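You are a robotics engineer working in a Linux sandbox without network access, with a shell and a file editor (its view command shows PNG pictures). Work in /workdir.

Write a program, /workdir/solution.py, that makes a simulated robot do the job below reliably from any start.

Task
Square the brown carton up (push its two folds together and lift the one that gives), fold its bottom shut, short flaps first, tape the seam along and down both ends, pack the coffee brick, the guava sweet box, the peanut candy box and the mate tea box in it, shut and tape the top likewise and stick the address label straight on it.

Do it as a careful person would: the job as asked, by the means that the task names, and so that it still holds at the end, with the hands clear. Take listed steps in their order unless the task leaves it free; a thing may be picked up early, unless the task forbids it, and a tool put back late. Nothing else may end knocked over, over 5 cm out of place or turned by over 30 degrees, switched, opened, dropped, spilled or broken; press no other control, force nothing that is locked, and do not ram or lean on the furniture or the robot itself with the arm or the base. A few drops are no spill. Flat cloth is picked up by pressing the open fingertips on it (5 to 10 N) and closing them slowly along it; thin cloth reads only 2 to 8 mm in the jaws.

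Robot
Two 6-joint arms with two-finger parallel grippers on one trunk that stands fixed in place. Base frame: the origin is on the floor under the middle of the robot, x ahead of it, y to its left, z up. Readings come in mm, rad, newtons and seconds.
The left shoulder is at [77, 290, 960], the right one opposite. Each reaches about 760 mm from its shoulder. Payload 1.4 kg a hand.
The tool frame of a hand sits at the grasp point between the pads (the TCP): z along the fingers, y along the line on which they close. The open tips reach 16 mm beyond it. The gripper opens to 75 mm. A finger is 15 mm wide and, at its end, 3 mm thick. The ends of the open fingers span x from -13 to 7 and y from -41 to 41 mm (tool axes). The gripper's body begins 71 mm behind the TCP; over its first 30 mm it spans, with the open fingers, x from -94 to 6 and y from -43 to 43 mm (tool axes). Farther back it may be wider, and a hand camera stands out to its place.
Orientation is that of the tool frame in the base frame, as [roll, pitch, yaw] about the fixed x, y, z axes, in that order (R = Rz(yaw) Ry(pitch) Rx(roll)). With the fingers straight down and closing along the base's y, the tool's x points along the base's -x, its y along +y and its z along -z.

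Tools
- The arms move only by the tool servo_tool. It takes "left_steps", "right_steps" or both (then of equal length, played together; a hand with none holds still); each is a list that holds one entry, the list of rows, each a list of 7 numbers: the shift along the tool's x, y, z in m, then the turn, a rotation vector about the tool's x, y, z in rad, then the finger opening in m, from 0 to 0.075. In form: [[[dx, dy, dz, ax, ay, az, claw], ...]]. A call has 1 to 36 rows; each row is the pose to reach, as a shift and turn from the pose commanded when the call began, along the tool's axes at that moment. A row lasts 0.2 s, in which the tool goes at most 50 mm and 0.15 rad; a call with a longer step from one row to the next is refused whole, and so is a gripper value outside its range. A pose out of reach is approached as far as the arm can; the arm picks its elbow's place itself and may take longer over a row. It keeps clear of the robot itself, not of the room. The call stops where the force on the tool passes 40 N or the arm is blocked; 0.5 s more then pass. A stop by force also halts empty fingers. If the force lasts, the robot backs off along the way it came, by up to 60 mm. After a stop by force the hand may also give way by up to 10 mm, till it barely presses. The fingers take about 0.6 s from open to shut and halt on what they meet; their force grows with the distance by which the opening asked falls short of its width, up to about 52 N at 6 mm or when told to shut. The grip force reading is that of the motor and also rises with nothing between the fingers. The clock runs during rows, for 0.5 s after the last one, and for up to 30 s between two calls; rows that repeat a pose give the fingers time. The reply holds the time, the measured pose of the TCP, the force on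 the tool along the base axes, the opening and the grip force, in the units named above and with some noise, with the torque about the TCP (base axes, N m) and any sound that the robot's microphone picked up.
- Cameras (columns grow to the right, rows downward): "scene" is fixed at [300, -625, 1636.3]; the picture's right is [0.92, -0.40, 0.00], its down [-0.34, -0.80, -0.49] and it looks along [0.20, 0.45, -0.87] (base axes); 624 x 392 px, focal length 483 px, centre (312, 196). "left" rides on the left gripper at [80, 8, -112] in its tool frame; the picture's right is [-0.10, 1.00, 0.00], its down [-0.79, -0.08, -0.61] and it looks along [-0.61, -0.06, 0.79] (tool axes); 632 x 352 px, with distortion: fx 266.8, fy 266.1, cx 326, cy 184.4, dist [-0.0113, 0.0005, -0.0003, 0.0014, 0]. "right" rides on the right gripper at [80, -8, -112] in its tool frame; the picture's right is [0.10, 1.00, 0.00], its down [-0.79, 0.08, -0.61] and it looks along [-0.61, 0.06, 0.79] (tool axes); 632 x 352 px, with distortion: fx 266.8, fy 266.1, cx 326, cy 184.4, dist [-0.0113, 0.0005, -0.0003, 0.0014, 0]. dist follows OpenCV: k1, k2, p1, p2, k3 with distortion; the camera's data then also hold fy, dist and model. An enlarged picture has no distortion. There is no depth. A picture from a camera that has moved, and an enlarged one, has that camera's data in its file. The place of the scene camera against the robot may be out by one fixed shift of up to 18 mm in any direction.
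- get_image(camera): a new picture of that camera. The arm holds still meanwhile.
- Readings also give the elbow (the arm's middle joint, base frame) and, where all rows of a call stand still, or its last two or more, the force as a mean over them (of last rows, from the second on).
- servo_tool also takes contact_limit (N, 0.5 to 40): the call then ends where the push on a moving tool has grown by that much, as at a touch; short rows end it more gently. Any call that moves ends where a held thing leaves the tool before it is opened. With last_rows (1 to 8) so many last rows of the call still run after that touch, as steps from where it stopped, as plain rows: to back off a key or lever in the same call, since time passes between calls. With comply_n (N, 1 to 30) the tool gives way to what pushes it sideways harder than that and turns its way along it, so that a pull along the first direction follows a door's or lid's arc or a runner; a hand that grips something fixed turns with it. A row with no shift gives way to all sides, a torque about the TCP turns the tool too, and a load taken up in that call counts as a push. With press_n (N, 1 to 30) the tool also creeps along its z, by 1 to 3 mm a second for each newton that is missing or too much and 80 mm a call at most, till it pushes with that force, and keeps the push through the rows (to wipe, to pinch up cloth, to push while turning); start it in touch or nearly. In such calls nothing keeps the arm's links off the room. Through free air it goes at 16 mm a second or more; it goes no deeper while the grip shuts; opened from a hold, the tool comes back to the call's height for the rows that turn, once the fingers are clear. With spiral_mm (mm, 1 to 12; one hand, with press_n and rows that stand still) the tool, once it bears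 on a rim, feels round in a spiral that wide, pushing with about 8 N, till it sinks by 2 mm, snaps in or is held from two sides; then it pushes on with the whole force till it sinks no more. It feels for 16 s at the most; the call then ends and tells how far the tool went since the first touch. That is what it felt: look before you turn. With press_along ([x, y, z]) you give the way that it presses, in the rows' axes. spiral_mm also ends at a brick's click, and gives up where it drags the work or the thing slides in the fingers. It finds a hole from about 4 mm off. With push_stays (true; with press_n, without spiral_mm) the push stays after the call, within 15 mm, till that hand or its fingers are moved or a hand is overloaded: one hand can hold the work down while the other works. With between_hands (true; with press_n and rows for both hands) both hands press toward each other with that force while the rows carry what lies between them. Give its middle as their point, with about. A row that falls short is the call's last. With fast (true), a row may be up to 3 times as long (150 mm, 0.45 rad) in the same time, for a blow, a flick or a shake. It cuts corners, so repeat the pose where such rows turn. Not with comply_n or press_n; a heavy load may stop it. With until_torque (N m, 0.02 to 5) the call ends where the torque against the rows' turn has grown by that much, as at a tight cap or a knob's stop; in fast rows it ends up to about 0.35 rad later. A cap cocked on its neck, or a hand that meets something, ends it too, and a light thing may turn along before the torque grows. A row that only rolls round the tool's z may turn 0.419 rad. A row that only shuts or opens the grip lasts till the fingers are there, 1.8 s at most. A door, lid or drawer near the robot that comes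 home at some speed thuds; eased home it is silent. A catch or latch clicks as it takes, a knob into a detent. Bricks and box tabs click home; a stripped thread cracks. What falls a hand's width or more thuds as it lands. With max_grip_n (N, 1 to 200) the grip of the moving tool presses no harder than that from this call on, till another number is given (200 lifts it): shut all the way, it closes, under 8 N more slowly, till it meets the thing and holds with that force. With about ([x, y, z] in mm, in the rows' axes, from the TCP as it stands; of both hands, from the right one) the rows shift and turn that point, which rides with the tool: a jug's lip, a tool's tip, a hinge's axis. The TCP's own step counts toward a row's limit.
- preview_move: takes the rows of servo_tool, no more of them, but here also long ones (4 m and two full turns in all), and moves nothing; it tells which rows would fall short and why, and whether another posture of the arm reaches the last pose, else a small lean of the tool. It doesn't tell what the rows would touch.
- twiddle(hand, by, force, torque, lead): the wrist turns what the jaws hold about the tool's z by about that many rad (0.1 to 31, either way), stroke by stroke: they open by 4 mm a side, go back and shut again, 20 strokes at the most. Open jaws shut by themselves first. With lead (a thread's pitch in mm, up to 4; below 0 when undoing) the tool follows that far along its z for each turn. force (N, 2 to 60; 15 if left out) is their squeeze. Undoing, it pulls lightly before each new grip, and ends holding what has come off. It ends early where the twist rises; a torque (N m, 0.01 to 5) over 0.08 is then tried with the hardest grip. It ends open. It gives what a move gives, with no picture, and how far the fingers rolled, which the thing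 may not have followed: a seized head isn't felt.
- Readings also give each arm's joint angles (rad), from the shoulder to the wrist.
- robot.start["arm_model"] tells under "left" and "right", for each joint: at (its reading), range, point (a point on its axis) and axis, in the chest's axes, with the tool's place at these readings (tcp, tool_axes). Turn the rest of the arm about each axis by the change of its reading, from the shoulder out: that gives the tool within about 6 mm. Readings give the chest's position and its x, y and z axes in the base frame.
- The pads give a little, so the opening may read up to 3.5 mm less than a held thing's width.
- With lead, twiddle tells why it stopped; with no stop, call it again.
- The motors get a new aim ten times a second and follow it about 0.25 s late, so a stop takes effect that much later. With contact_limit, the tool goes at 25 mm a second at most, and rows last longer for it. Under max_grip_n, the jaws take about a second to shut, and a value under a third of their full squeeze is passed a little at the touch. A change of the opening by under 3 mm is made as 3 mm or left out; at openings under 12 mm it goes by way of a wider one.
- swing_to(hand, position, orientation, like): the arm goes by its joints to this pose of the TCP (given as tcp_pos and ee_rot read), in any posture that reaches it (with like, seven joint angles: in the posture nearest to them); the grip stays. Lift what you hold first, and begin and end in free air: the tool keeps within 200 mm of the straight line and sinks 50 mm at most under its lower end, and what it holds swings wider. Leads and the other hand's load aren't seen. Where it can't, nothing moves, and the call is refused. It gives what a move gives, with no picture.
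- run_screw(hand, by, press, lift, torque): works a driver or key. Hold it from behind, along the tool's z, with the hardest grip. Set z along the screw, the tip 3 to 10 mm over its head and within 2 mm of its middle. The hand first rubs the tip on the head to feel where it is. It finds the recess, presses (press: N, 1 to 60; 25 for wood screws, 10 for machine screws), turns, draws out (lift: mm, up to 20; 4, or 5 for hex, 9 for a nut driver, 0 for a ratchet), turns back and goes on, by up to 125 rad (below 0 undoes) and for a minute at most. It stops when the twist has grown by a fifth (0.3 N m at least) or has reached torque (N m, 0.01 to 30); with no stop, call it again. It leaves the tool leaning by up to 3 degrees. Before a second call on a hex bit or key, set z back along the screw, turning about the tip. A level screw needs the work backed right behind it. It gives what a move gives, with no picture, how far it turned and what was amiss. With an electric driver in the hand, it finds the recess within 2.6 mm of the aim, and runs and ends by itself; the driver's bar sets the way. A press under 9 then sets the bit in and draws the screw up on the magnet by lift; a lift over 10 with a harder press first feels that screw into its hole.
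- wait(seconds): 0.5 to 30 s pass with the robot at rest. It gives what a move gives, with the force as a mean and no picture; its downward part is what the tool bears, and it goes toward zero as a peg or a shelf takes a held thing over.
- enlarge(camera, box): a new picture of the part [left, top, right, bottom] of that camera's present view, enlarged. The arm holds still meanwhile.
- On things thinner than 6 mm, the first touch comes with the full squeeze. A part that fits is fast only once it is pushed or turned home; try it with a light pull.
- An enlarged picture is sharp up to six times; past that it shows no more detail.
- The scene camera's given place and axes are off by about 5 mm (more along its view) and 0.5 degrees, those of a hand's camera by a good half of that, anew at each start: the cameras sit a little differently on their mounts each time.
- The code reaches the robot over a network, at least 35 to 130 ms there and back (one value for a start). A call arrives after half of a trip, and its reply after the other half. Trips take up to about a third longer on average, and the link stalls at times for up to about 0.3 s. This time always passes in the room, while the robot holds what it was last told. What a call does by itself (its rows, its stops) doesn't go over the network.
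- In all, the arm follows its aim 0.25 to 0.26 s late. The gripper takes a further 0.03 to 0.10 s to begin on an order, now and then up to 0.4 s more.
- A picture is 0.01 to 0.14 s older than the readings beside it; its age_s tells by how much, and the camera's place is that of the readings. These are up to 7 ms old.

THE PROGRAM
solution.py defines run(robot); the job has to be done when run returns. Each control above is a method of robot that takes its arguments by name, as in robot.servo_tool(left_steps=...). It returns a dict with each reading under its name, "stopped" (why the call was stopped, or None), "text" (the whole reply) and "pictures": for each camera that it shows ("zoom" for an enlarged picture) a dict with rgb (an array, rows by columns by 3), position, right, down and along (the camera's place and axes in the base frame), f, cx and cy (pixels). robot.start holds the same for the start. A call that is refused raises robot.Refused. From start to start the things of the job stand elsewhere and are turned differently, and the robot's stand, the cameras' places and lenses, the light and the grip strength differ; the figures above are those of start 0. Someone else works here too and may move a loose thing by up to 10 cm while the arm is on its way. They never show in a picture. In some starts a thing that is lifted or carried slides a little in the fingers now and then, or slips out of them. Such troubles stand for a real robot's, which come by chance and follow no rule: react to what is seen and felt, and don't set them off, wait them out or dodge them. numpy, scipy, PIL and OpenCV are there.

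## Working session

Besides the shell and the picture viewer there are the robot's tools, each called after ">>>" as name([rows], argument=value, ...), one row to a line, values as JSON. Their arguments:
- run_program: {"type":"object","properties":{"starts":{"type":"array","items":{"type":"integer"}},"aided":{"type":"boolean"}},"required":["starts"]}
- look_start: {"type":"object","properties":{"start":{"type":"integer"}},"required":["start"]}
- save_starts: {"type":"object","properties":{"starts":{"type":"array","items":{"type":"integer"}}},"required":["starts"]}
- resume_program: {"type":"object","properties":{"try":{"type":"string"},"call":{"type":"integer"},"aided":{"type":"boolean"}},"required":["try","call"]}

Start 0 reads:
time_s: 0.0
left_tcp_pos: [311.2, 120.9, 997.7]
left_ee_rot: [-3.131, 0.004, 3.131]
left_wrist_force: [0.0, 0.3, 0.1]
left_moment: [0.02, 0.01, 0.01]
left_grip_width: 75.0
left_grip_force: 0.0
left_joint angles: [0.543, 0.278, 0.0, 1.438, 1.417, 1.564, 0.532]
left_elbow: [139.0, 251.9, 1214.0]
right_tcp_pos: [299.3, -148.2, 993.4]
right_ee_rot: [3.133, 0.002, -3.135]
right_wrist_force: [0.4, 0.3, 0.5]
right_moment: [-0.02, -0.02, -0.03]
right_grip_width: 75.0
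right_grip_force: 0.0
right_joint angles: [0.49, 0.185, 0.0, 1.569, 1.381, 1.564, 0.482]
right_elbow: [120.0, -267.9, 1220.0]
chest position: [0.1, 0.1, 960.1]
chest axes: [[1.0, -0.0004, 0.0], [0.0004, 1.0, 0.0], [0.0, 0.0, 1.0]]
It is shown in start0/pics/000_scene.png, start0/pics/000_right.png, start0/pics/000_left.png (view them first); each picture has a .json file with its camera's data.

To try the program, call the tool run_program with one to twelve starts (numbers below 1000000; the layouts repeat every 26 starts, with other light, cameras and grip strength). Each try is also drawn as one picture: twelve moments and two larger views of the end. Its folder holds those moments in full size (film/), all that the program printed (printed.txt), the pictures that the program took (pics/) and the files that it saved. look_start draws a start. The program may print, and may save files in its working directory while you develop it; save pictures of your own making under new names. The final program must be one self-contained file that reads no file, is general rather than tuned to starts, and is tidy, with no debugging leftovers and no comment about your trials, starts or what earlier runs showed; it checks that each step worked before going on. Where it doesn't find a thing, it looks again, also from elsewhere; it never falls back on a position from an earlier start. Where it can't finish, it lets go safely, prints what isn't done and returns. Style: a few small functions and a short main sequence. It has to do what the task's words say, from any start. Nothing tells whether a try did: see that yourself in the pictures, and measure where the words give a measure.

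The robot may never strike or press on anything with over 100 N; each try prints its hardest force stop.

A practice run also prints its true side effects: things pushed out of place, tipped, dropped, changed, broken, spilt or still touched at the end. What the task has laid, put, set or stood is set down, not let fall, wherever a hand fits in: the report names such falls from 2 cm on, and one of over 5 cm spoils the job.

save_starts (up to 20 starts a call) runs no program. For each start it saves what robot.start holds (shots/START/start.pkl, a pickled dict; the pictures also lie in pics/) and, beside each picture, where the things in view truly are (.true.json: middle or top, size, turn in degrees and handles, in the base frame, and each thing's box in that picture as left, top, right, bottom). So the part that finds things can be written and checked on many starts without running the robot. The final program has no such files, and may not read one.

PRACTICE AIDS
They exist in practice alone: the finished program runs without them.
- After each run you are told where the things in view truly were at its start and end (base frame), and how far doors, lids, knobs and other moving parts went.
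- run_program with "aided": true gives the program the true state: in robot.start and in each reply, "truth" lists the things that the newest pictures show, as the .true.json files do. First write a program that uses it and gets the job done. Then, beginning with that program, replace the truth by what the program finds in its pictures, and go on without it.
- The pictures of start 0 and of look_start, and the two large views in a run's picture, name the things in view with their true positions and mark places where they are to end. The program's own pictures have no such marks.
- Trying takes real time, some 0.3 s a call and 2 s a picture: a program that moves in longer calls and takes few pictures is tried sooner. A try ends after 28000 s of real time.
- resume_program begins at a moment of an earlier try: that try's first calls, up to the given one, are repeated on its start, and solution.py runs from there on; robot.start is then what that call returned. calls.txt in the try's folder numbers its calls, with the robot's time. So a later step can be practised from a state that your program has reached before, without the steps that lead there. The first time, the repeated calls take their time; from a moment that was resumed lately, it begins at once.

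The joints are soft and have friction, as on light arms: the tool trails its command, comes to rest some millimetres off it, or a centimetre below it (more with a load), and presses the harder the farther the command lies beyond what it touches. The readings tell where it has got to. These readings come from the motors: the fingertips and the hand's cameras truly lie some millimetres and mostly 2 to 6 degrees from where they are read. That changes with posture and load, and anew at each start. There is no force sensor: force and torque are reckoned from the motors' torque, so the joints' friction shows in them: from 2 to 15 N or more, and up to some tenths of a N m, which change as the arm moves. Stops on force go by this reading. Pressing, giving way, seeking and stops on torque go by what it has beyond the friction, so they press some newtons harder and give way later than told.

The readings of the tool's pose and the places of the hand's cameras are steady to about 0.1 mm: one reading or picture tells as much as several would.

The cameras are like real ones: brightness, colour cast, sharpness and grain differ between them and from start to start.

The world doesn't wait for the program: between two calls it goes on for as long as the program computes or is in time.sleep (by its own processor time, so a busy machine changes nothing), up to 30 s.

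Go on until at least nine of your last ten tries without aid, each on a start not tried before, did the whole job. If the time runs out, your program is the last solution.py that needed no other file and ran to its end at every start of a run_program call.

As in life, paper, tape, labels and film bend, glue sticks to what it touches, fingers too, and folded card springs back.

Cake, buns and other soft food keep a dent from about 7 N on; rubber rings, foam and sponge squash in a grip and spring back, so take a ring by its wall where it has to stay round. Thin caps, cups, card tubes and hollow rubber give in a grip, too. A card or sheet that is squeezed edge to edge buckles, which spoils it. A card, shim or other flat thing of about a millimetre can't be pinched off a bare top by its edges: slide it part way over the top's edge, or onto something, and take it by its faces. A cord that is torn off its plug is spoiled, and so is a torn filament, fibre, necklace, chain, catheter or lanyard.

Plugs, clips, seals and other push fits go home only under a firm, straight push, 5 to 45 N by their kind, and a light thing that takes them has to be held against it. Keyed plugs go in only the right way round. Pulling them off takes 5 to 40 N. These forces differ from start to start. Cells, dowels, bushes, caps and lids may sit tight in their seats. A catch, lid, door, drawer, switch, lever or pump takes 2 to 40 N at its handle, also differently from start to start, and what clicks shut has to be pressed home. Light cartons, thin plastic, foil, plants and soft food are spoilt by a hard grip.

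```bash
cd /workdir; ls -laR . | head -60; for f in start0/pics/*.json; do echo $f; cat $f; echo; done; nproc; free -g; python3 -V
```

```text
.:
total 16
drwxr-xr-x  4 agent agent 4096 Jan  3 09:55 .
drwxr-xr-x 22 root  root  4096 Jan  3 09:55 ..
drwxr-xr-x  2 agent agent 4096 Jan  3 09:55 pics
drwxr-xr-x  3 agent agent 4096 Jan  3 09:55 start0

./pics:
total 8
drwxr-xr-x 2 agent agent 4096 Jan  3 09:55 .
drwxr-xr-x 4 agent agent 4096 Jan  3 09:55 ..

./start0:
total 12
drwxr-xr-x 3 agent agent 4096 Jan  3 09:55 .
drwxr-xr-x 4 agent agent 4096 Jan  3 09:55 ..
drwxr-xr-x 2 agent agent 4096 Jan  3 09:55 pics

./start0/pics:
total 1028
drwxr-xr-x 2 agent agent   4096 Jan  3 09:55 .
drwxr-xr-x 3 agent agent   4096 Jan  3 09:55 ..
-rw-r--r-- 1 agent agent    276 Jan  1  1970 000_left.json
-rw-r--r-- 1 agent agent 343489 Jan  1  1970 000_left.png
-rw-r--r-- 1 agent agent    275 Jan  1  1970 000_right.json
-rw-r--r-- 1 agent agent 325067 Jan  1  1970 000_right.png
-rw-r--r-- 1 agent agent    196 Jan  1  1970 000_scene.json
-rw-r--r-- 1 agent agent 357416 Jan  1  1970 000_scene.png
start0/pics/000_left.json
{"position": [230.3, 131.5, 1108.9], "right": [0.1087, 0.994, -0.0113], "down": [0.7843, -0.0788, 0.6155], "along": [0.6109, -0.0758, -0.7881], "f": 266.8, "cx": 326.0, "cy": 184.4, "fy": 266.1, "dist": [-0.0113, 0.0005, -0.0003, 0.0014, 0], "model": "radial", "age_s": 0.026}
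start0/pics/000_right.json
{"position": [219.6, -158.5, 1104.6], "right": [-0.1042, 0.9946, 0.008], "down": [0.7851, 0.0773, 0.6144], "along": [0.6105, 0.0703, -0.7889], "f": 266.8, "cx": 326.0, "cy": 184.4, "fy": 266.1, "dist": [-0.0113, 0.0005, -0.0003, 0.0014, 0], "model": "radial", "age_s": 0.023}
start0/pics/000_scene.json
{"position": [300.0, -625.0, 1636.3], "right": [0.9186, -0.3953, 0.0], "down": [-0.3435, -0.7983, -0.4947], "along": [0.1956, 0.4544, -0.869], "f": 483.4, "cx": 312.0, "cy": 196.0, "age_s": 0.017}
2
               total        used        free      shared  buff/cache   available
Mem:               3           0           3           0           0           3
Swap:              0           0           0
Python 3.13.15
```

View /workdir/start0/pics/000_scene.png

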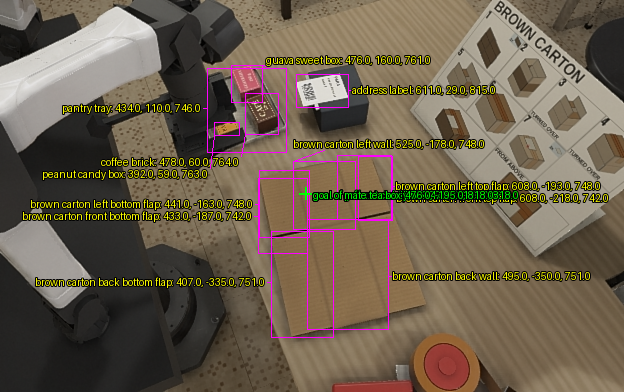

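View /workdir/start0/pics/000_left.png

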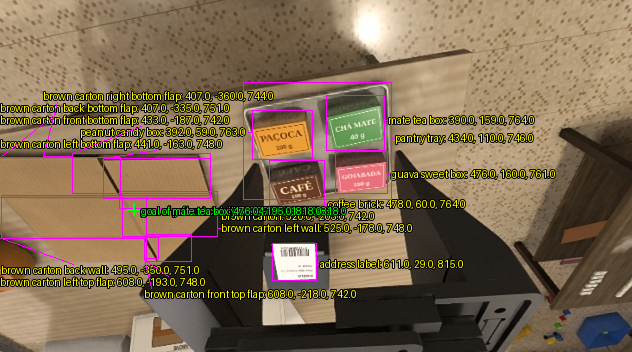

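View /workdir/start0/pics/000_right.png

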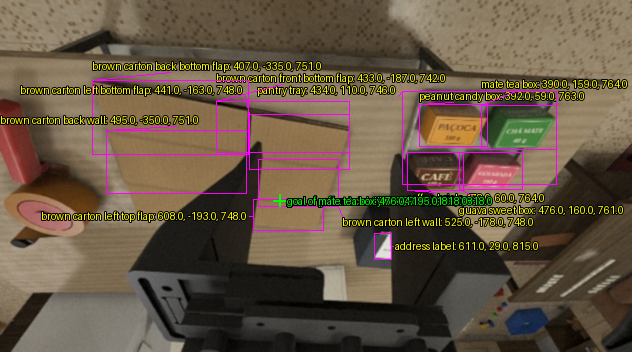

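>>> save_starts(starts=[0,1,2,3,4,5,6,7,8,9,10,11,12])

```text
shots/0: start.pkl, pics/000_scene.true.json, pics/000_right.true.json, pics/000_left.true.json
shots/1: start.pkl, pics/000_scene.true.json, pics/000_right.true.json, pics/000_left.true.json
shots/2: start.pkl, pics/000_scene.true.json, pics/000_right.true.json, pics/000_left.true.json
shots/3: start.pkl, pics/000_scene.true.json, pics/000_right.true.json, pics/000_left.true.json
shots/4: start.pkl, pics/000_scene.true.json, pics/000_right.true.json, pics/000_left.true.json
shots/5: start.pkl, pics/000_scene.true.json, pics/000_right.true.json, pics/000_left.true.json
shots/6: start.pkl, pics/000_scene.true.json, pics/000_right.true.json, pics/000_left.true.json
shots/7: start.pkl, pics/000_scene.true.json, pics/000_right.true.json, pics/000_left.true.json
shots/8: start.pkl, pics/000_scene.true.json, pics/000_right.true.json, pics/000_left.true.json
shots/9: start.pkl, pics/000_scene.true.json, pics/000_right.true.json, pics/000_left.true.json
shots/10: start.pkl, pics/000_scene.true.json, pics/000_right.true.json, pics/000_left.true.json
shots/11: start.pkl, pics/000_scene.true.json, pics/000_right.true.json, pics/000_left.true.json
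shots/12: start.pkl, pics/000_scene.true.json, pics/000_right.true.json, pics/000_left.true.json
```

>>> look_start(start=1)

```text
time_s: 0.0
left_tcp_pos: [248.2, 475.4, 985.2]
left_ee_rot: [3.136, -0.003, -3.131]
left_wrist_force: [0.5, 0.0, 0.4]
left_moment: [0.01, -0.03, -0.02]
left_grip_width: 75.1
left_grip_force: 0.0
left_joint angles: [-0.646, 0.07, 0.0, 1.733, 1.337, 1.576, -0.635]
left_elbow: [91.0, 322.9, 1223.0]
right_tcp_pos: [318.4, -103.2, 956.8]
right_ee_rot: [3.138, 0.007, -3.129]
right_wrist_force: [0.0, 0.1, 0.4]
right_moment: [0.0, -0.01, 0.01]
right_grip_width: 75.1
right_grip_force: 0.0
right_joint angles: [0.579, 0.337, 0.0, 1.52, 1.276, 1.573, 0.567]
right_elbow: [150.0, -241.0, 1209.2]
chest position: [-0.0, -0.1, 960.0]
chest axes: [[1.0, -0.0004, 0.0], [0.0004, 1.0, 0.0], [0.0, 0.0, 1.0]]
pictures: runs/002_start1/pics/000_scene.png, runs/002_start1/pics/000_right.png, runs/002_start1/pics/000_left.png
```

```bash
cd /workdir; for c in scene right left; do python3 -m json.tool --compact shots/0/pics/000_$c.true.json; echo; done; python3 -c "
import pickle
s=pickle.load(open('shots/0/start.pkl','rb'))
for k,v in s.items():
    if k!='pictures': print(k, v)
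"
```

```text
{"time_s":0.0,"things":[{"name":"brown carton","centre":[520.0,-203.0,742.0],"size":[200.0,101.0,4.0],"yaw":-100.0,"tilt":0,"foot_top_z":[740.0,743.0]},{"name":"coffee brick","centre":[478.0,60.0,764.0],"size":[75.0,48.0,40.0],"yaw":93.0,"tilt":0,"foot_top_z":[744.0,784.0],"box":[245,93,278,134]},{"name":"brown carton inside","top":[476.0,-195.0,818.0],"size":[188.0,138.0],"yaw":-100.0},{"name":"guava sweet box","centre":[476.0,160.0,761.0],"size":[75.0,50.0,34.0],"yaw":88.0,"tilt":0,"foot_top_z":[744.0,778.0],"box":[231,65,262,102]},{"name":"peanut candy box","centre":[392.0,59.0,763.0],"size":[72.0,46.0,38.0],"yaw":90.0,"tilt":0,"foot_top_z":[744.0,782.0],"box":[214,122,239,135]},{"name":"mate tea box","centre":[390.0,159.0,764.0],"size":[70.0,50.0,40.0],"yaw":94.0,"tilt":0,"foot_top_z":[744.0,784.0]},{"name":"address label","centre":[611.0,29.0,815.0],"size":[70.0,100.0,0.0],"yaw":-99.0,"tilt":0,"foot_top_z":[814.0,816.0],"box":[296,74,348,107]},{"name":"pantry tray","centre":[434.0,110.0,746.0],"size":[200.0,170.0,12.0],"yaw":91.0,"tilt":0,"foot_top_z":[740.0,752.0],"box":[207,68,286,152]},{"name":"brown carton left bottom flap","centre":[441.0,-163.0,748.0],"handles":[[408.0,-182.0,749.0]],"moves":"turns","axis":[-0.17,-0.98,0.03],"pivot":[479.0,-170.0,748.0],"now":0.0,"shut_open":[90.0,0.0],"box":[259,170,309,237]},{"name":"brown carton front bottom flap","centre":[433.0,-187.0,742.0],"handles":[[409.0,-150.0,742.0]],"moves":"turns","axis":[0.17,0.98,0.0],"pivot":[471.0,-194.0,742.0],"now":0.0,"shut_open":[90.0,0.0],"box":[258,178,307,253]},{"name":"brown carton back bottom flap","centre":[407.0,-335.0,751.0],"handles":[[372.0,-362.0,751.0]],"moves":"turns","axis":[-0.17,-0.98,0.0],"pivot":[445.0,-342.0,751.0],"now":0.0,"shut_open":[90.0,0.0],"box":[271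,231,333,337]},{"name":"brown carton left wall","centre":[525.0,-178.0,748.0],"moves":"turns","axis":[-0.98,0.17,0.0],"pivot":[512.0,-252.0,749.0],"now":2.0,"shut_open":[90.0,0.0],"box":[293,161,355,229]},{"name":"brown carton right bottom flap","centre":[407.0,-360.0,744.0],"handles":[[381.0,-332.0,744.0]],"moves":"turns","axis":[0.17,0.98,-0.03],"pivot":[444.0,-367.0,744.0],"now":-0.0,"shut_open":[90.0,0.0]},{"name":"brown carton back wall","centre":[495.0,-350.0,751.0],"moves":"turns","axis":[-0.98,0.17,0.0],"pivot":[477.0,-449.0,749.0],"now":178.0,"shut_open":[90.0,0.0],"box":[307,219,388,329]},{"name":"brown carton left top flap","centre":[608.0,-193.0,748.0],"handles":[[638.0,-198.0,748.0]],"moves":"turns","axis":[0.17,0.98,-0.03],"pivot":[571.0,-186.0,748.0],"now":0.0,"shut_open":[90.0,0.0],"box":[337,155,391,219]},{"name":"brown carton front top flap","centre":[608.0,-218.0,742.0],"handles":[[637.0,-223.0,742.0]],"moves":"turns","axis":[-0.17,-0.98,0.0],"pivot":[570.0,-211.0,742.0],"now":0.0,"shut_open":[90.0,0.0],"box":[358,156,392,220]}]}

{"time_s":0.0,"things":[{"name":"brown carton","centre":[520.0,-203.0,742.0],"size":[200.0,101.0,4.0],"yaw":-100.0,"tilt":0,"foot_top_z":[740.0,743.0]},{"name":"coffee brick","centre":[478.0,60.0,764.0],"size":[75.0,48.0,40.0],"yaw":93.0,"tilt":0,"foot_top_z":[744.0,784.0],"box":[407,152,463,190]},{"name":"brown carton inside","top":[476.0,-195.0,818.0],"size":[188.0,138.0],"yaw":-100.0},{"name":"guava sweet box","centre":[476.0,160.0,761.0],"size":[75.0,50.0,34.0],"yaw":88.0,"tilt":0,"foot_top_z":[744.0,778.0],"box":[459,152,522,189]},{"name":"peanut candy box","centre":[392.0,59.0,763.0],"size":[72.0,46.0,38.0],"yaw":90.0,"tilt":0,"foot_top_z":[744.0,782.0],"box":[419,104,487,146]},{"name":"mate tea box","centre":[390.0,159.0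,764.0],"size":[70.0,50.0,40.0],"yaw":94.0,"tilt":0,"foot_top_z":[744.0,784.0],"box":[481,105,556,149]},{"name":"address label","centre":[611.0,29.0,815.0],"size":[70.0,100.0,0.0],"yaw":-99.0,"tilt":0,"foot_top_z":[814.0,816.0],"box":[374,233,391,259]},{"name":"pantry tray","centre":[434.0,110.0,746.0],"size":[200.0,170.0,12.0],"yaw":91.0,"tilt":0,"foot_top_z":[740.0,752.0],"box":[402,91,556,184]},{"name":"brown carton left bottom flap","centre":[441.0,-163.0,748.0],"handles":[[408.0,-182.0,749.0]],"moves":"turns","axis":[-0.17,-0.98,0.03],"pivot":[479.0,-170.0,748.0],"now":0.0,"shut_open":[90.0,0.0],"box":[249,114,349,169]},{"name":"brown carton front bottom flap","centre":[433.0,-187.0,742.0],"handles":[[409.0,-150.0,742.0]],"moves":"turns","axis":[0.17,0.98,0.0],"pivot":[471.0,-194.0,742.0],"now":0.0,"shut_open":[90.0,0.0],"box":[216,101,349,152]},{"name":"brown carton back bottom flap","centre":[407.0,-335.0,751.0],"handles":[[372.0,-362.0,751.0]],"moves":"turns","axis":[-0.17,-0.98,0.0],"pivot":[445.0,-342.0,751.0],"now":0.0,"shut_open":[90.0,0.0],"box":[92,80,248,154]},{"name":"brown carton left wall","centre":[525.0,-178.0,748.0],"moves":"turns","axis":[-0.98,0.17,0.0],"pivot":[512.0,-252.0,749.0],"now":2.0,"shut_open":[90.0,0.0],"box":[258,159,338,206]},{"name":"brown carton right bottom flap","centre":[407.0,-360.0,744.0],"handles":[[381.0,-332.0,744.0]],"moves":"turns","axis":[0.17,0.98,-0.03],"pivot":[444.0,-367.0,744.0],"now":-0.0,"shut_open":[90.0,0.0]},{"name":"brown carton back wall","centre":[495.0,-350.0,751.0],"moves":"turns","axis":[-0.98,0.17,0.0],"pivot":[477.0,-449.0,749.0],"now":178.0,"shut_open":[90.0,0.0],"box":[106,130,246,193]},{"name":"brown carton left top flap","centre":[608.0,-193.0,748.0],"handles":[[638.0,-198.0,748.0]],"moves":"turns","axis":[0.17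,0.98,-0.03],"pivot":[571.0,-186.0,748.0],"now":0.0,"shut_open":[90.0,0.0],"box":[253,199,323,230]},{"name":"brown carton front top flap","centre":[608.0,-218.0,742.0],"handles":[[637.0,-223.0,742.0]],"moves":"turns","axis":[-0.17,-0.98,0.0],"pivot":[570.0,-211.0,742.0],"now":0.0,"shut_open":[90.0,0.0]}]}

{"time_s":0.0,"things":[{"name":"brown carton","centre":[520.0,-203.0,742.0],"size":[200.0,101.0,4.0],"yaw":-100.0,"tilt":0,"foot_top_z":[740.0,743.0],"box":[119,191,217,208]},{"name":"coffee brick","centre":[478.0,60.0,764.0],"size":[75.0,48.0,40.0],"yaw":93.0,"tilt":0,"foot_top_z":[744.0,784.0],"box":[269,160,324,205]},{"name":"brown carton inside","top":[476.0,-195.0,818.0],"size":[188.0,138.0],"yaw":-100.0},{"name":"guava sweet box","centre":[476.0,160.0,761.0],"size":[75.0,50.0,34.0],"yaw":88.0,"tilt":0,"foot_top_z":[744.0,778.0],"box":[335,151,387,193]},{"name":"peanut candy box","centre":[392.0,59.0,763.0],"size":[72.0,46.0,38.0],"yaw":90.0,"tilt":0,"foot_top_z":[744.0,782.0],"box":[252,110,312,159]},{"name":"mate tea box","centre":[390.0,159.0,764.0],"size":[70.0,50.0,40.0],"yaw":94.0,"tilt":0,"foot_top_z":[744.0,784.0],"box":[326,95,384,150]},{"name":"address label","centre":[611.0,29.0,815.0],"size":[70.0,100.0,0.0],"yaw":-99.0,"tilt":0,"foot_top_z":[814.0,816.0],"box":[272,243,316,280]},{"name":"pantry tray","centre":[434.0,110.0,746.0],"size":[200.0,170.0,12.0],"yaw":91.0,"tilt":0,"foot_top_z":[740.0,752.0],"box":[243,82,391,199]},{"name":"brown carton left bottom flap","centre":[441.0,-163.0,748.0],"handles":[[408.0,-182.0,749.0]],"moves":"turns","axis":[-0.17,-0.98,0.03],"pivot":[479.0,-170.0,748.0],"now":0.0,"shut_open":[90.0,0.0],"box":[103,158,210,198]},{"name":"brown carton front bottom flap","centre":[433.0,-187.0,742.0],"handles":[[409.0,-150.0,742.0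]],"moves":"turns","axis":[0.17,0.98,0.0],"pivot":[471.0,-194.0,742.0],"now":0.0,"shut_open":[90.0,0.0],"box":[72,153,210,193]},{"name":"brown carton back bottom flap","centre":[407.0,-335.0,751.0],"handles":[[372.0,-362.0,751.0]],"moves":"turns","axis":[-0.17,-0.98,0.0],"pivot":[445.0,-342.0,751.0],"now":0.0,"shut_open":[90.0,0.0],"box":[-9,157,120,197]},{"name":"brown carton left wall","centre":[525.0,-178.0,748.0],"moves":"turns","axis":[-0.98,0.17,0.0],"pivot":[512.0,-252.0,749.0],"now":2.0,"shut_open":[90.0,0.0],"box":[122,195,217,236]},{"name":"brown carton right bottom flap","centre":[407.0,-360.0,744.0],"handles":[[381.0,-332.0,744.0]],"moves":"turns","axis":[0.17,0.98,-0.03],"pivot":[444.0,-367.0,744.0],"now":-0.0,"shut_open":[90.0,0.0],"box":[43,156,71,157]},{"name":"brown carton back wall","centre":[495.0,-350.0,751.0],"moves":"turns","axis":[-0.98,0.17,0.0],"pivot":[477.0,-449.0,749.0],"now":178.0,"shut_open":[90.0,0.0],"box":[1,195,146,238]},{"name":"brown carton left top flap","centre":[608.0,-193.0,748.0],"handles":[[638.0,-198.0,748.0]],"moves":"turns","axis":[0.17,0.98,-0.03],"pivot":[571.0,-186.0,748.0],"now":0.0,"shut_open":[90.0,0.0],"box":[146,234,191,261]},{"name":"brown carton front top flap","centre":[608.0,-218.0,742.0],"handles":[[637.0,-223.0,742.0]],"moves":"turns","axis":[-0.17,-0.98,0.0],"pivot":[570.0,-211.0,742.0],"now":0.0,"shut_open":[90.0,0.0],"box":[144,237,158,258]}]}

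stopped None
text time_s: 0.0
left_tcp_pos: [311.2, 120.9, 997.7]
left_ee_rot: [-3.131, 0.004, 3.131]
left_wrist_force: [0.0, 0.3, 0.1]
left_moment: [0.02, 0.01, 0.01]
left_grip_width: 75.0
left_grip_force: 0.0
left_joint angles: [0.543, 0.278, 0.0, 1.438, 1.417, 1.564, 0.532]
left_elbow: [139.0, 251.9, 1214.0]
right_tcp_pos: [299.3, -148.2, 993.4]
right_ee_rot: [3.133, 0.002, -3.135]
right_wrist_force: [0.4, 0.3, 0.5]
right_moment: [-0.02, -0.02, -0.03]
right_grip_width: 75.0
right_grip_force: 0.0
right_joint angles: [0.49, 0.185, 0.0, 1.569, 1.381, 1.564, 0.482]
right_elbow: [120.0, -267.9, 1220.0]
chest position: [0.1, 0.1, 960.1]
chest axes: [[1.0, -0.0004, 0.0], [0.0004, 1.0, 0.0], [0.0, 0.0, 1.0]]
time_s 0.0
left_tcp_pos [311.2, 120.9, 997.7]
left_ee_rot [-3.131, 0.004, 3.131]
left_wrist_force [0.0, 0.3, 0.1]
left_moment [0.02, 0.01, 0.01]
left_grip_width 75.0
left_grip_force 0.0
left_joint angles [0.543, 0.278, 0.0, 1.438, 1.417, 1.564, 0.532]
left_elbow [139.0, 251.9, 1214.0]
right_tcp_pos [299.3, -148.2, 993.4]
right_ee_rot [3.133, 0.002, -3.135]
right_wrist_force [0.4, 0.3, 0.5]
right_moment [-0.02, -0.02, -0.03]
right_grip_width 75.0
right_grip_force 0.0
right_joint angles [0.49, 0.185, 0.0, 1.569, 1.381, 1.564, 0.482]
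right_elbow [120.0, -267.9, 1220.0]
chest position [0.1, 0.1, 960.1]
chest axes [[1.0, -0.0004, 0.0], [0.0004, 1.0, 0.0], [0.0, 0.0, 1.0]]
arm_model {'left': {'at': [0.54262, 0.27733, 0.00017, 1.43798, 1.41791, 1.56294, 0.5325], 'range': [[-2.58309, 3.01942], [-1.53589, 2.05949], [0.0, 0.0], [0.03491, 3.05433], [-1.53589, 1.53589], [0.03491, 3.10669], [-2.05949, 2.05949]], 'point': [[60.0, 300.0, -40.9], [77.1, 289.7, 0.0], [77.1, 289.7, 0.0], [139.0, 252.3, 253.9], [354.0, 122.7, 278.0], [388.4, 102.0, 204.4], [354.7, 122.0, 168.7]], 'axis': [[0.0, 0.0, -1.0], [0.5164, 0.8563, 0.0], [0.0, 0.0, 0.0], [0.5164, 0.8563, 0.0], [0.5164, 0.8563, 0.0], [0.8563, -0.5164, 0.0085], [-0.0033, 0.0111, 0.9999]], 'slides': [False, False, False, False, False, False, False], 'tcp': [311.1, 121.0, 37.6], 'tool_axes': [[-0.9999, 0.0102, -0.0034], [0.0102, 0.9999, -0.011], [0.0033, -0.0111, -0.9999]]}, 'right': {'at': [0.48956, 0.18413, 0.0, 1.56975, 1.38143, 1.56416, 0.48189], 'range': [[-2.58309, 3.01942], [-1.53589, 2.05949], [0.0, 0.0], [0.03491, 3.05433], [-1.53589, 1.53589], [0.03491, 3.10669], [-2.05949, 2.05949]], 'point': [[60.0, -300.0, -40.9], [77.6, -290.6, 0.0], [77.6, -290.6, 0.0], [120.3, -267.8, 259.5], [342.6, -149.4, 273.9], [377.8, -130.6, 200.2], [343.1, -148.9, 164.6]], 'axis': [[0.0, 0.0, 1.0], [-0.4703, 0.8825, 0.0], [0.0, 0.0, 0.0], [-0.4703, 0.8825, 0.0], [-0.4703, 0.8825, 0.0], [-0.8825, -0.4702, -0.0063], [0.0025, 0.0088, -1.0]], 'slides': [False, False, False, False, False, False, False], 'tcp': [299.4, -148.1, 33.5], 'tool_axes': [[-1.0, -0.0077, -0.0025], [-0.0077, 0.9999, 0.0088], [0.0025, 0.0088, -1.0]]}}
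```

View /workdir/runs/002_start1/pics/000_scene.png

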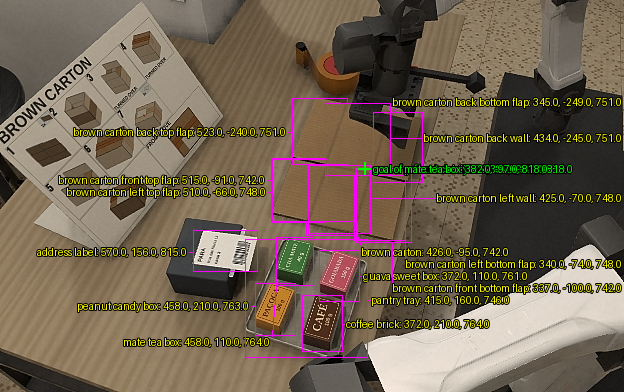

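```bash
cd /workdir; mkdir -p tools view; cat > tools/mont.py <<'E'
import sys, numpy as np
from PIL import Image, ImageDraw
def mont(files, out, cols=3, scale=1.0, labels=None):
    ims=[Image.open(f).convert('RGB') if isinstance(f,str) else Image.fromarray(f) for f in files]
    ims=[i.resize((int(i.width*scale),int(i.height*scale)),Image.LANCZOS) for i in ims]
    w=max(i.width for i in ims); h=max(i.height for i in ims)
    rows=(len(ims)+cols-1)//cols
    M=Image.new('RGB',(w*cols,h*rows))
    for k,i in enumerate(ims):
        M.paste(i,((k%cols)*w,(k//cols)*h))
        l=labels[k] if labels else (files[k][-28:] if isinstance(files[k],str) else str(k))
        ImageDraw.Draw(M).text(((k%cols)*w+3,(k//cols)*h+3),l,fill=(255,255,0))
    M.save(out)
if __name__=='__main__':
    mont(sys.argv[4:],sys.argv[1],int(sys.argv[2]),float(sys.argv[3]))
E
python3 tools/mont.py view/m.png 3 1.0 $(for i in 0 1 2 3 4 5 6 7 8 9 10 11; do echo shots/$i/pics/000_scene.png; done)
python3 - <<'E'
import json,pickle
for s in range(13):
    T={}
    for c in ('scene','left','right'):
        for t in json.load(open(f'shots/{s}/pics/000_{c}.true.json'))['things']: T[t['name']]=t
    st=pickle.load(open(f'shots/{s}/start.pkl','rb'))
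    print(s, st['pictures']['scene']['position'], st['pictures']['scene']['f'], st['left_tcp_pos'], st['right_tcp_pos'], st['chest position'])
    for n,t in T.items():
        if 'moves' not in t and 'inside' not in n: print('   ',n,t.get('centre'),t.get('size'),t.get('yaw'))
E
```

```text
0 [ 300.  -625.  1636.3] 483.4 [311.2, 120.9, 997.7] [299.3, -148.2, 993.4] [0.1, 0.1, 960.1]
    brown carton [520.0, -203.0, 742.0] [200.0, 101.0, 4.0] -100.0
    coffee brick [478.0, 60.0, 764.0] [75.0, 48.0, 40.0] 93.0
    guava sweet box [476.0, 160.0, 761.0] [75.0, 50.0, 34.0] 88.0
    peanut candy box [392.0, 59.0, 763.0] [72.0, 46.0, 38.0] 90.0
    mate tea box [390.0, 159.0, 764.0] [70.0, 50.0, 40.0] 94.0
    address label [611.0, 29.0, 815.0] [70.0, 100.0, 0.0] -99.0
    pantry tray [434.0, 110.0, 746.0] [200.0, 170.0, 12.0] 91.0
1 [ 263.5  577.6 1634.6] 538.5 [248.2, 475.4, 985.2] [318.4, -103.2, 956.8] [-0.0, -0.1, 960.0]
    brown carton [426.0, -95.0, 742.0] [200.0, 101.0, 4.0] -87.0
    coffee brick [372.0, 210.0, 764.0] [75.0, 48.0, 40.0] -88.0
    guava sweet box [372.0, 110.0, 761.0] [75.0, 50.0, 34.0] -93.0
    peanut candy box [458.0, 210.0, 763.0] [72.0, 46.0, 38.0] -91.0
    mate tea box [458.0, 110.0, 764.0] [70.0, 50.0, 40.0] -87.0
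    address label [570.0, 156.0, 815.0] [70.0, 100.0, 0.0] -80.0
    pantry tray [415.0, 160.0, 746.0] [200.0, 170.0, 12.0] -90.0
2 [ -31.3 -869.3 1684.4] 538.5 [310.7, 122.9, 956.9] [329.8, -218.3, 956.5] [-0.1, 0.1, 960.1]
    brown carton [431.0, -190.0, 742.0] [200.0, 101.0, 4.0] -90.0
    coffee brick [374.0, 162.0, 764.0] [75.0, 48.0, 40.0] -94.0
    guava sweet box [363.0, 63.0, 761.0] [75.0, 50.0, 34.0] -99.0
    peanut candy box [460.0, 153.0, 763.0] [72.0, 46.0, 38.0] -97.0
    mate tea box [449.0, 53.0, 764.0] [70.0, 50.0, 40.0] -93.0
    address label [576.0, 83.0, 815.0] [70.0, 100.0, 0.0] -113.0
    pantry tray [412.0, 108.0, 746.0] [200.0, 170.0, 12.0] -96.0
3 [ 322.  -716.3 1420.9] 418.5 [357.8, 171.3, 956.4] [291.4, -162.9, 986.1] [0.1, -0.2, 959.9]
    brown carton [510.0, -150.0, 742.0] [200.0, 101.0, 4.0] -90.0
    coffee brick [400.0, 189.0, 764.0] [75.0, 48.0, 40.0] -79.0
    guava sweet box [417.0, 90.0, 761.0] [75.0, 50.0, 34.0] -84.0
    peanut candy box [485.0, 203.0, 763.0] [72.0, 46.0, 38.0] -82.0
    mate tea box [502.0, 105.0, 764.0] [70.0, 50.0, 40.0] -78.0
    address label [622.0, 100.0, 815.0] [70.0, 100.0, 0.0] -90.0
    pantry tray [451.0, 147.0, 746.0] [200.0, 170.0, 12.0] -81.0
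    label feeder [655.0, 100.0, 777.0] [120.0, 118.0, 75.0] -90.0
4 [ 392.2 -799.2 1335.6] 448.7 [294.3, 158.1, 1020.7] [316.6, -108.6, 982.1] [0.0, 0.0, 959.8]
    brown carton [481.0, -140.0, 742.0] [200.0, 101.0, 4.0] -95.0
    coffee brick [390.0, 188.0, 764.0] [75.0, 48.0, 40.0] -88.0
    guava sweet box [390.0, 88.0, 761.0] [75.0, 50.0, 34.0] -93.0
    peanut candy box [476.0, 188.0, 763.0] [72.0, 46.0, 38.0] -91.0
    mate tea box [476.0, 88.0, 764.0] [70.0, 50.0, 40.0] -87.0
    address label [576.0, 141.0, 815.0] [70.0, 100.0, 0.0] -85.0
    pantry tray [433.0, 138.0, 746.0] [200.0, 170.0, 12.0] -90.0
5 [ 287.2 -748.1 1500.9] 536.6 [294.3, 404.0, 955.2] [370.1, -232.6, 956.9] [-0.1, -0.1, 960.0]
    coffee brick [322.0, 60.0, 764.0] [75.0, 48.0, 40.0] -88.0
    guava sweet box [322.0, -40.0, 761.0] [75.0, 50.0, 34.0] -93.0
    peanut candy box [408.0, 60.0, 763.0] [72.0, 46.0, 38.0] -91.0
    mate tea box [408.0, -40.0, 764.0] [70.0, 50.0, 40.0] -87.0
    address label [522.0, 0.0, 815.0] [70.0, 100.0, 0.0] -90.0
6 [ -29.8  348.  1672. ] 511.4 [293.9, 404.7, 954.2] [317.8, -235.2, 956.4] [-0.1, 0.0, 959.9]
    brown carton [410.0, -250.0, 742.0] [200.0, 101.0, 4.0] -90.0
    coffee brick [404.0, 14.0, 764.0] [75.0, 48.0, 40.0] 99.0
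    guava sweet box [391.0, 113.0, 761.0] [75.0, 50.0, 34.0] 94.0
    peanut candy box [319.0, 3.0, 763.0] [72.0, 46.0, 38.0] 96.0
    mate tea box [306.0, 102.0, 764.0] [70.0, 50.0, 40.0] 100.0
    address label [522.0, 0.0, 815.0] [70.0, 100.0, 0.0] -90.0
    pantry tray [355.0, 58.0, 746.0] [200.0, 170.0, 12.0] 97.0
7 [ -197.8 -1241.6  1884.7] 538.5 [284.8, 419.6, 955.5] [282.8, -177.1, 1022.8] [0.0, -0.1, 959.9]
    coffee brick [417.0, 106.0, 764.0] [75.0, 48.0, 40.0] -175.0
    guava sweet box [317.0, 100.0, 761.0] [75.0, 50.0, 34.0] 180.0
    peanut candy box [422.0, 20.0, 763.0] [72.0, 46.0, 38.0] -178.0
    mate tea box [322.0, 14.0, 764.0] [70.0, 50.0, 40.0] -174.0
    address label [527.0, 51.0, 815.0] [70.0, 100.0, 0.0] -86.0
    pantry tray [369.0, 60.0, 746.0] [200.0, 170.0, 12.0] -177.0
8 [ 261.3  512.7 1659.3] 538.5 [301.1, 386.2, 955.1] [339.5, -303.9, 988.1] [-0.0, -0.0, 959.9]
    brown carton [368.0, -245.0, 742.0] [200.0, 101.0, 4.0] -102.0
    coffee brick [416.0, 25.0, 764.0] [75.0, 48.0, 40.0] 174.0
    guava sweet box [317.0, 38.0, 761.0] [75.0, 50.0, 34.0] 169.0
    peanut candy box [405.0, -60.0, 763.0] [72.0, 46.0, 38.0] 171.0
    mate tea box [305.0, -47.0, 764.0] [70.0, 50.0, 40.0] 175.0
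    address label [526.0, -43.0, 815.0] [70.0, 100.0, 0.0] -83.0
    red tape gun [451.0, -576.0, 769.0] [307.0, 125.0, 58.0] -6.0
9 [ -17.8  642.1 1908.4] 535.4 [284.3, 421.9, 975.0] [342.4, -196.4, 956.8] [0.1, 0.2, 960.1]
    brown carton [460.0, -200.0, 742.0] [200.0, 101.0, 4.0] -90.0
    coffee brick [460.0, -15.0, 764.0] [75.0, 48.0, 40.0] 89.0
    guava sweet box [466.0, 85.0, 761.0] [75.0, 50.0, 34.0] 84.0
    peanut candy box [375.0, -11.0, 763.0] [72.0, 46.0, 38.0] 86.0
    mate tea box [380.0, 89.0, 764.0] [70.0, 50.0, 40.0] 90.0
    address label [572.0, 50.0, 815.0] [70.0, 100.0, 0.0] -90.0
    pantry tray [420.0, 37.0, 746.0] [200.0, 170.0, 12.0] 87.0
10 [   64.2 -1014.3  1698.8] 538.5 [274.2, 437.5, 1005.6] [339.2, -201.4, 956.6] [0.0, -0.1, 960.1]
    brown carton [394.0, -170.0, 742.0] [200.0, 101.0, 4.0] -98.0
    coffee brick [339.0, 158.0, 764.0] [75.0, 48.0, 40.0] -101.0
    guava sweet box [316.0, 60.0, 761.0] [75.0, 50.0, 34.0] -106.0
    peanut candy box [422.0, 139.0, 763.0] [72.0, 46.0, 38.0] -104.0
    mate tea box [400.0, 41.0, 764.0] [70.0, 50.0, 40.0] -100.0
    address label [526.0, 20.0, 815.0] [70.0, 100.0, 0.0] -90.0
11 [  11.4 -938.5 1680.2] 538.5 [287.3, 414.9, 955.4] [326.2, -222.5, 1007.5] [0.0, -0.1, 960.1]
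    brown carton [398.0, -199.0, 742.0] [200.0, 101.0, 4.0] -88.0
    coffee brick [399.0, -22.0, 764.0] [75.0, 48.0, 40.0] 83.0
    guava sweet box [416.0, 77.0, 761.0] [75.0, 50.0, 34.0] 78.0
    peanut candy box [314.0, -8.0, 763.0] [72.0, 46.0, 38.0] 80.0
    mate tea box [331.0, 91.0, 764.0] [70.0, 50.0, 40.0] 84.0
    address label [522.0, 50.0, 815.0] [70.0, 100.0, 0.0] -90.0
12 [ 113.1  404.5 1655.4] 538.5 [290.4, 416.9, 957.2] [320.9, -229.8, 956.7] [0.1, 0.1, 960.0]
    brown carton [474.0, -240.0, 742.0] [200.0, 101.0, 4.0] -76.0
    coffee brick [414.0, 108.0, 764.0] [75.0, 48.0, 40.0] -88.0
    guava sweet box [414.0, 8.0, 761.0] [75.0, 50.0, 34.0] -93.0
    peanut candy box [500.0, 108.0, 763.0] [72.0, 46.0, 38.0] -91.0
    mate tea box [500.0, 8.0, 764.0] [70.0, 50.0, 40.0] -87.0
    address label [608.0, 33.0, 815.0] [70.0, 100.0, 0.0] -85.0
    pantry tray [457.0, 58.0, 746.0] [200.0, 170.0, 12.0] -90.0
```

View /workdir/view/m.png

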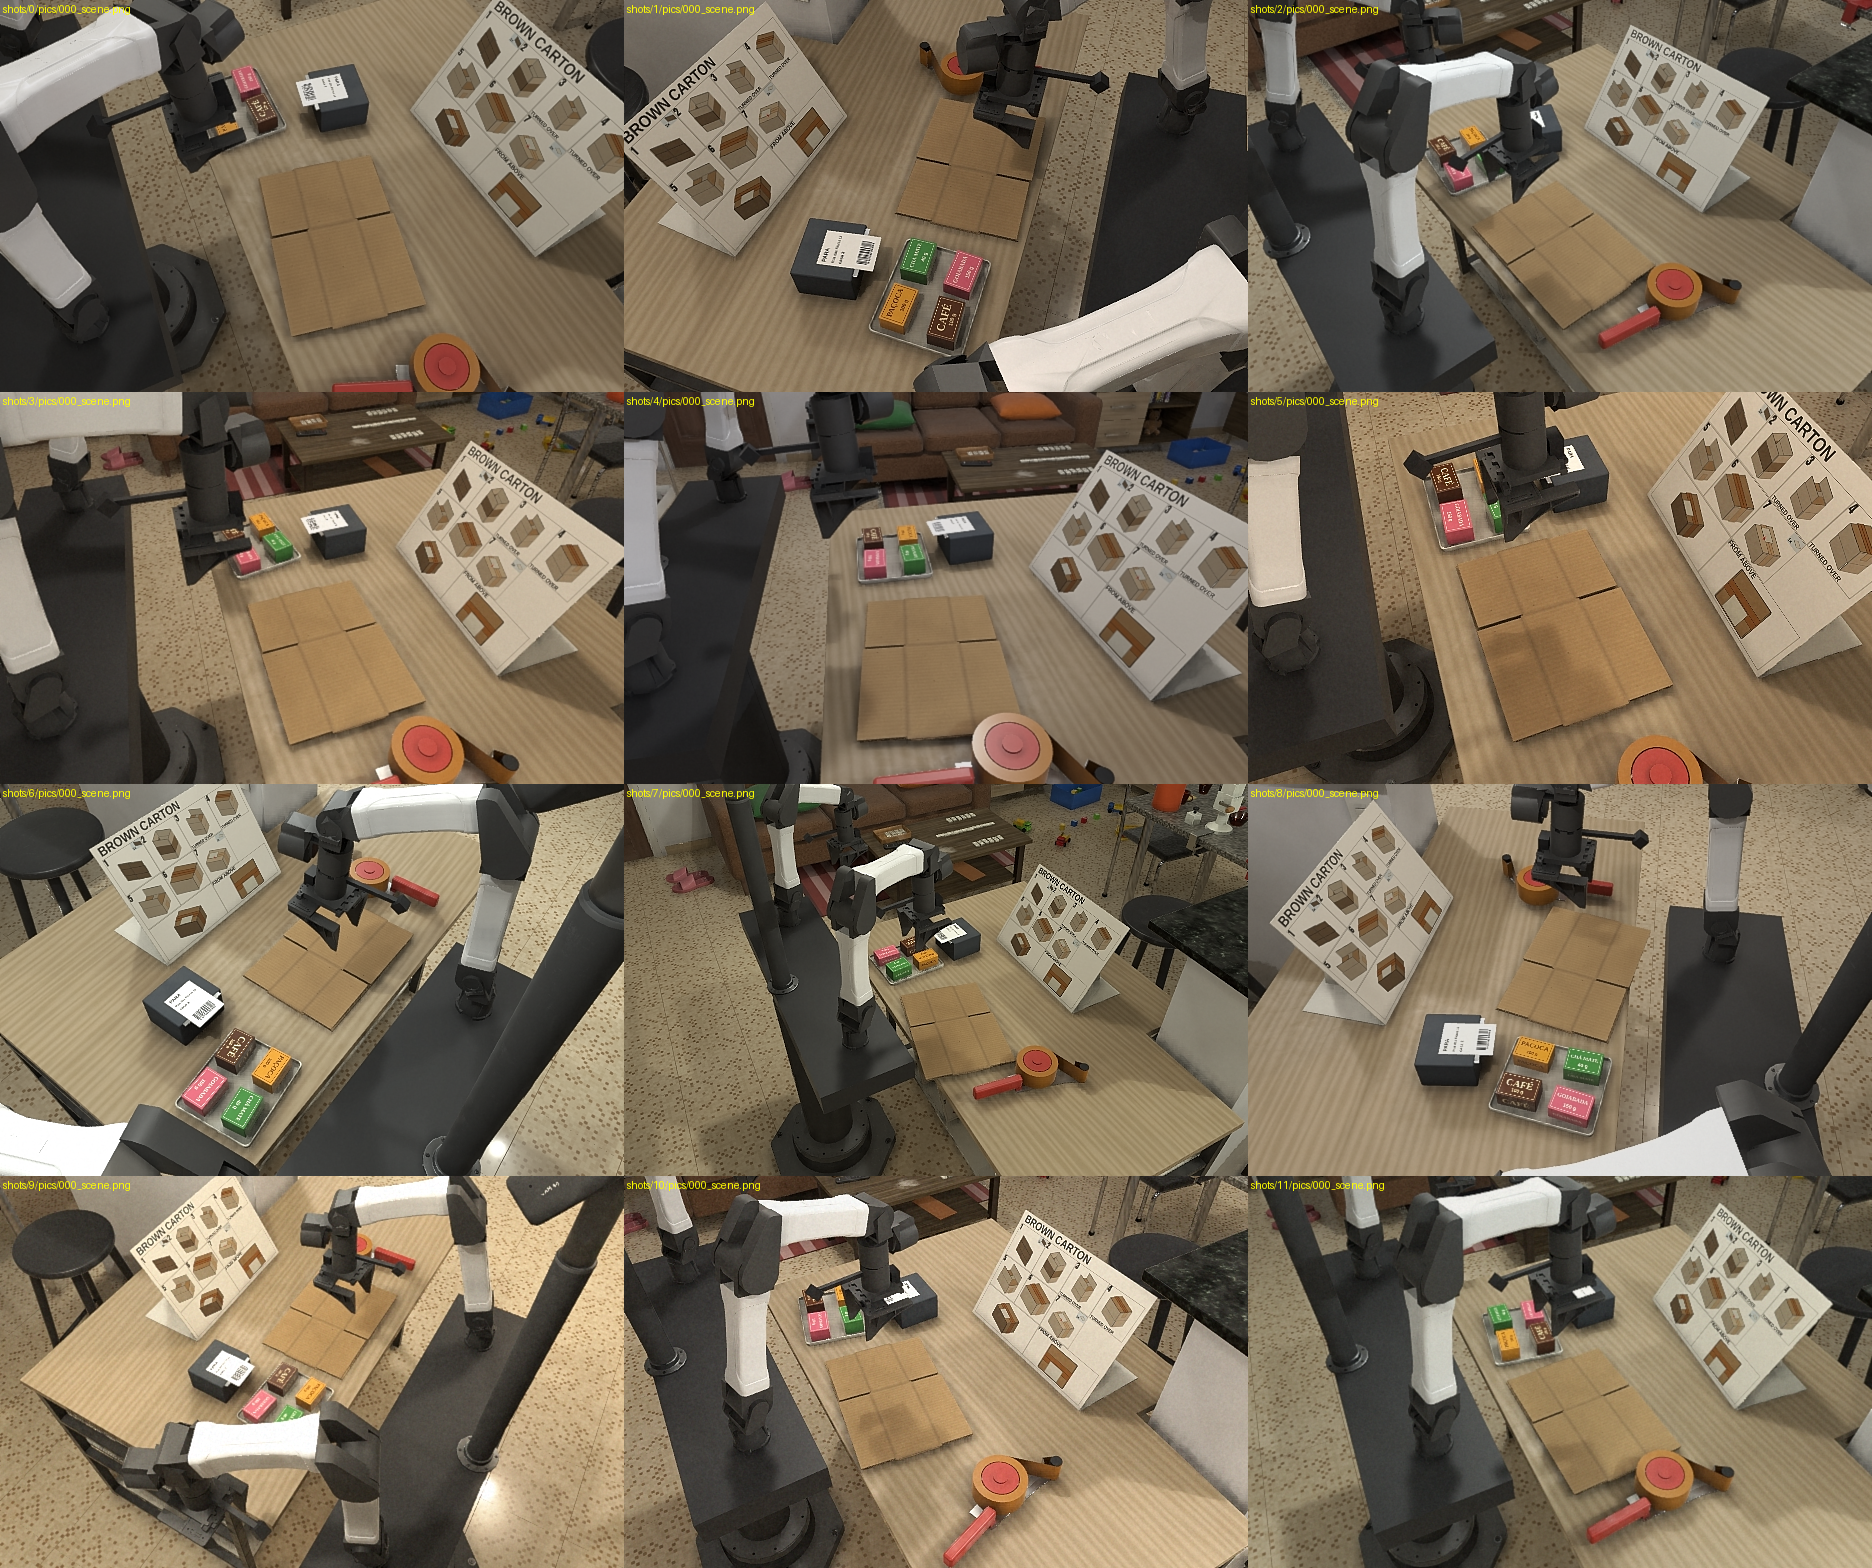

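```bash
cd /workdir; cat > solution.py <<'E'
import numpy as np
from PIL import Image
def run(robot):
    for n,b in dict(card=[400,40,624,300],c1=[440,60,540,160],c2=[520,90,624,200],c3=[400,120,520,220],c4=[470,170,590,280],carton=[220,190,420,360],lab=[290,90,380,160]).items():
        r=robot.enlarge(camera='scene',box=b)
        Image.fromarray(r['pictures']['zoom']['rgb']).save(n+'.png')
        print(n, r['text'], {k:v for k,v in r['pictures']['zoom'].items() if k!='rgb'})
    print(robot.start.get('truth'))
    print([m for m in dir(robot) if not m.startswith('_')])
E
```

```text
(no output)
```

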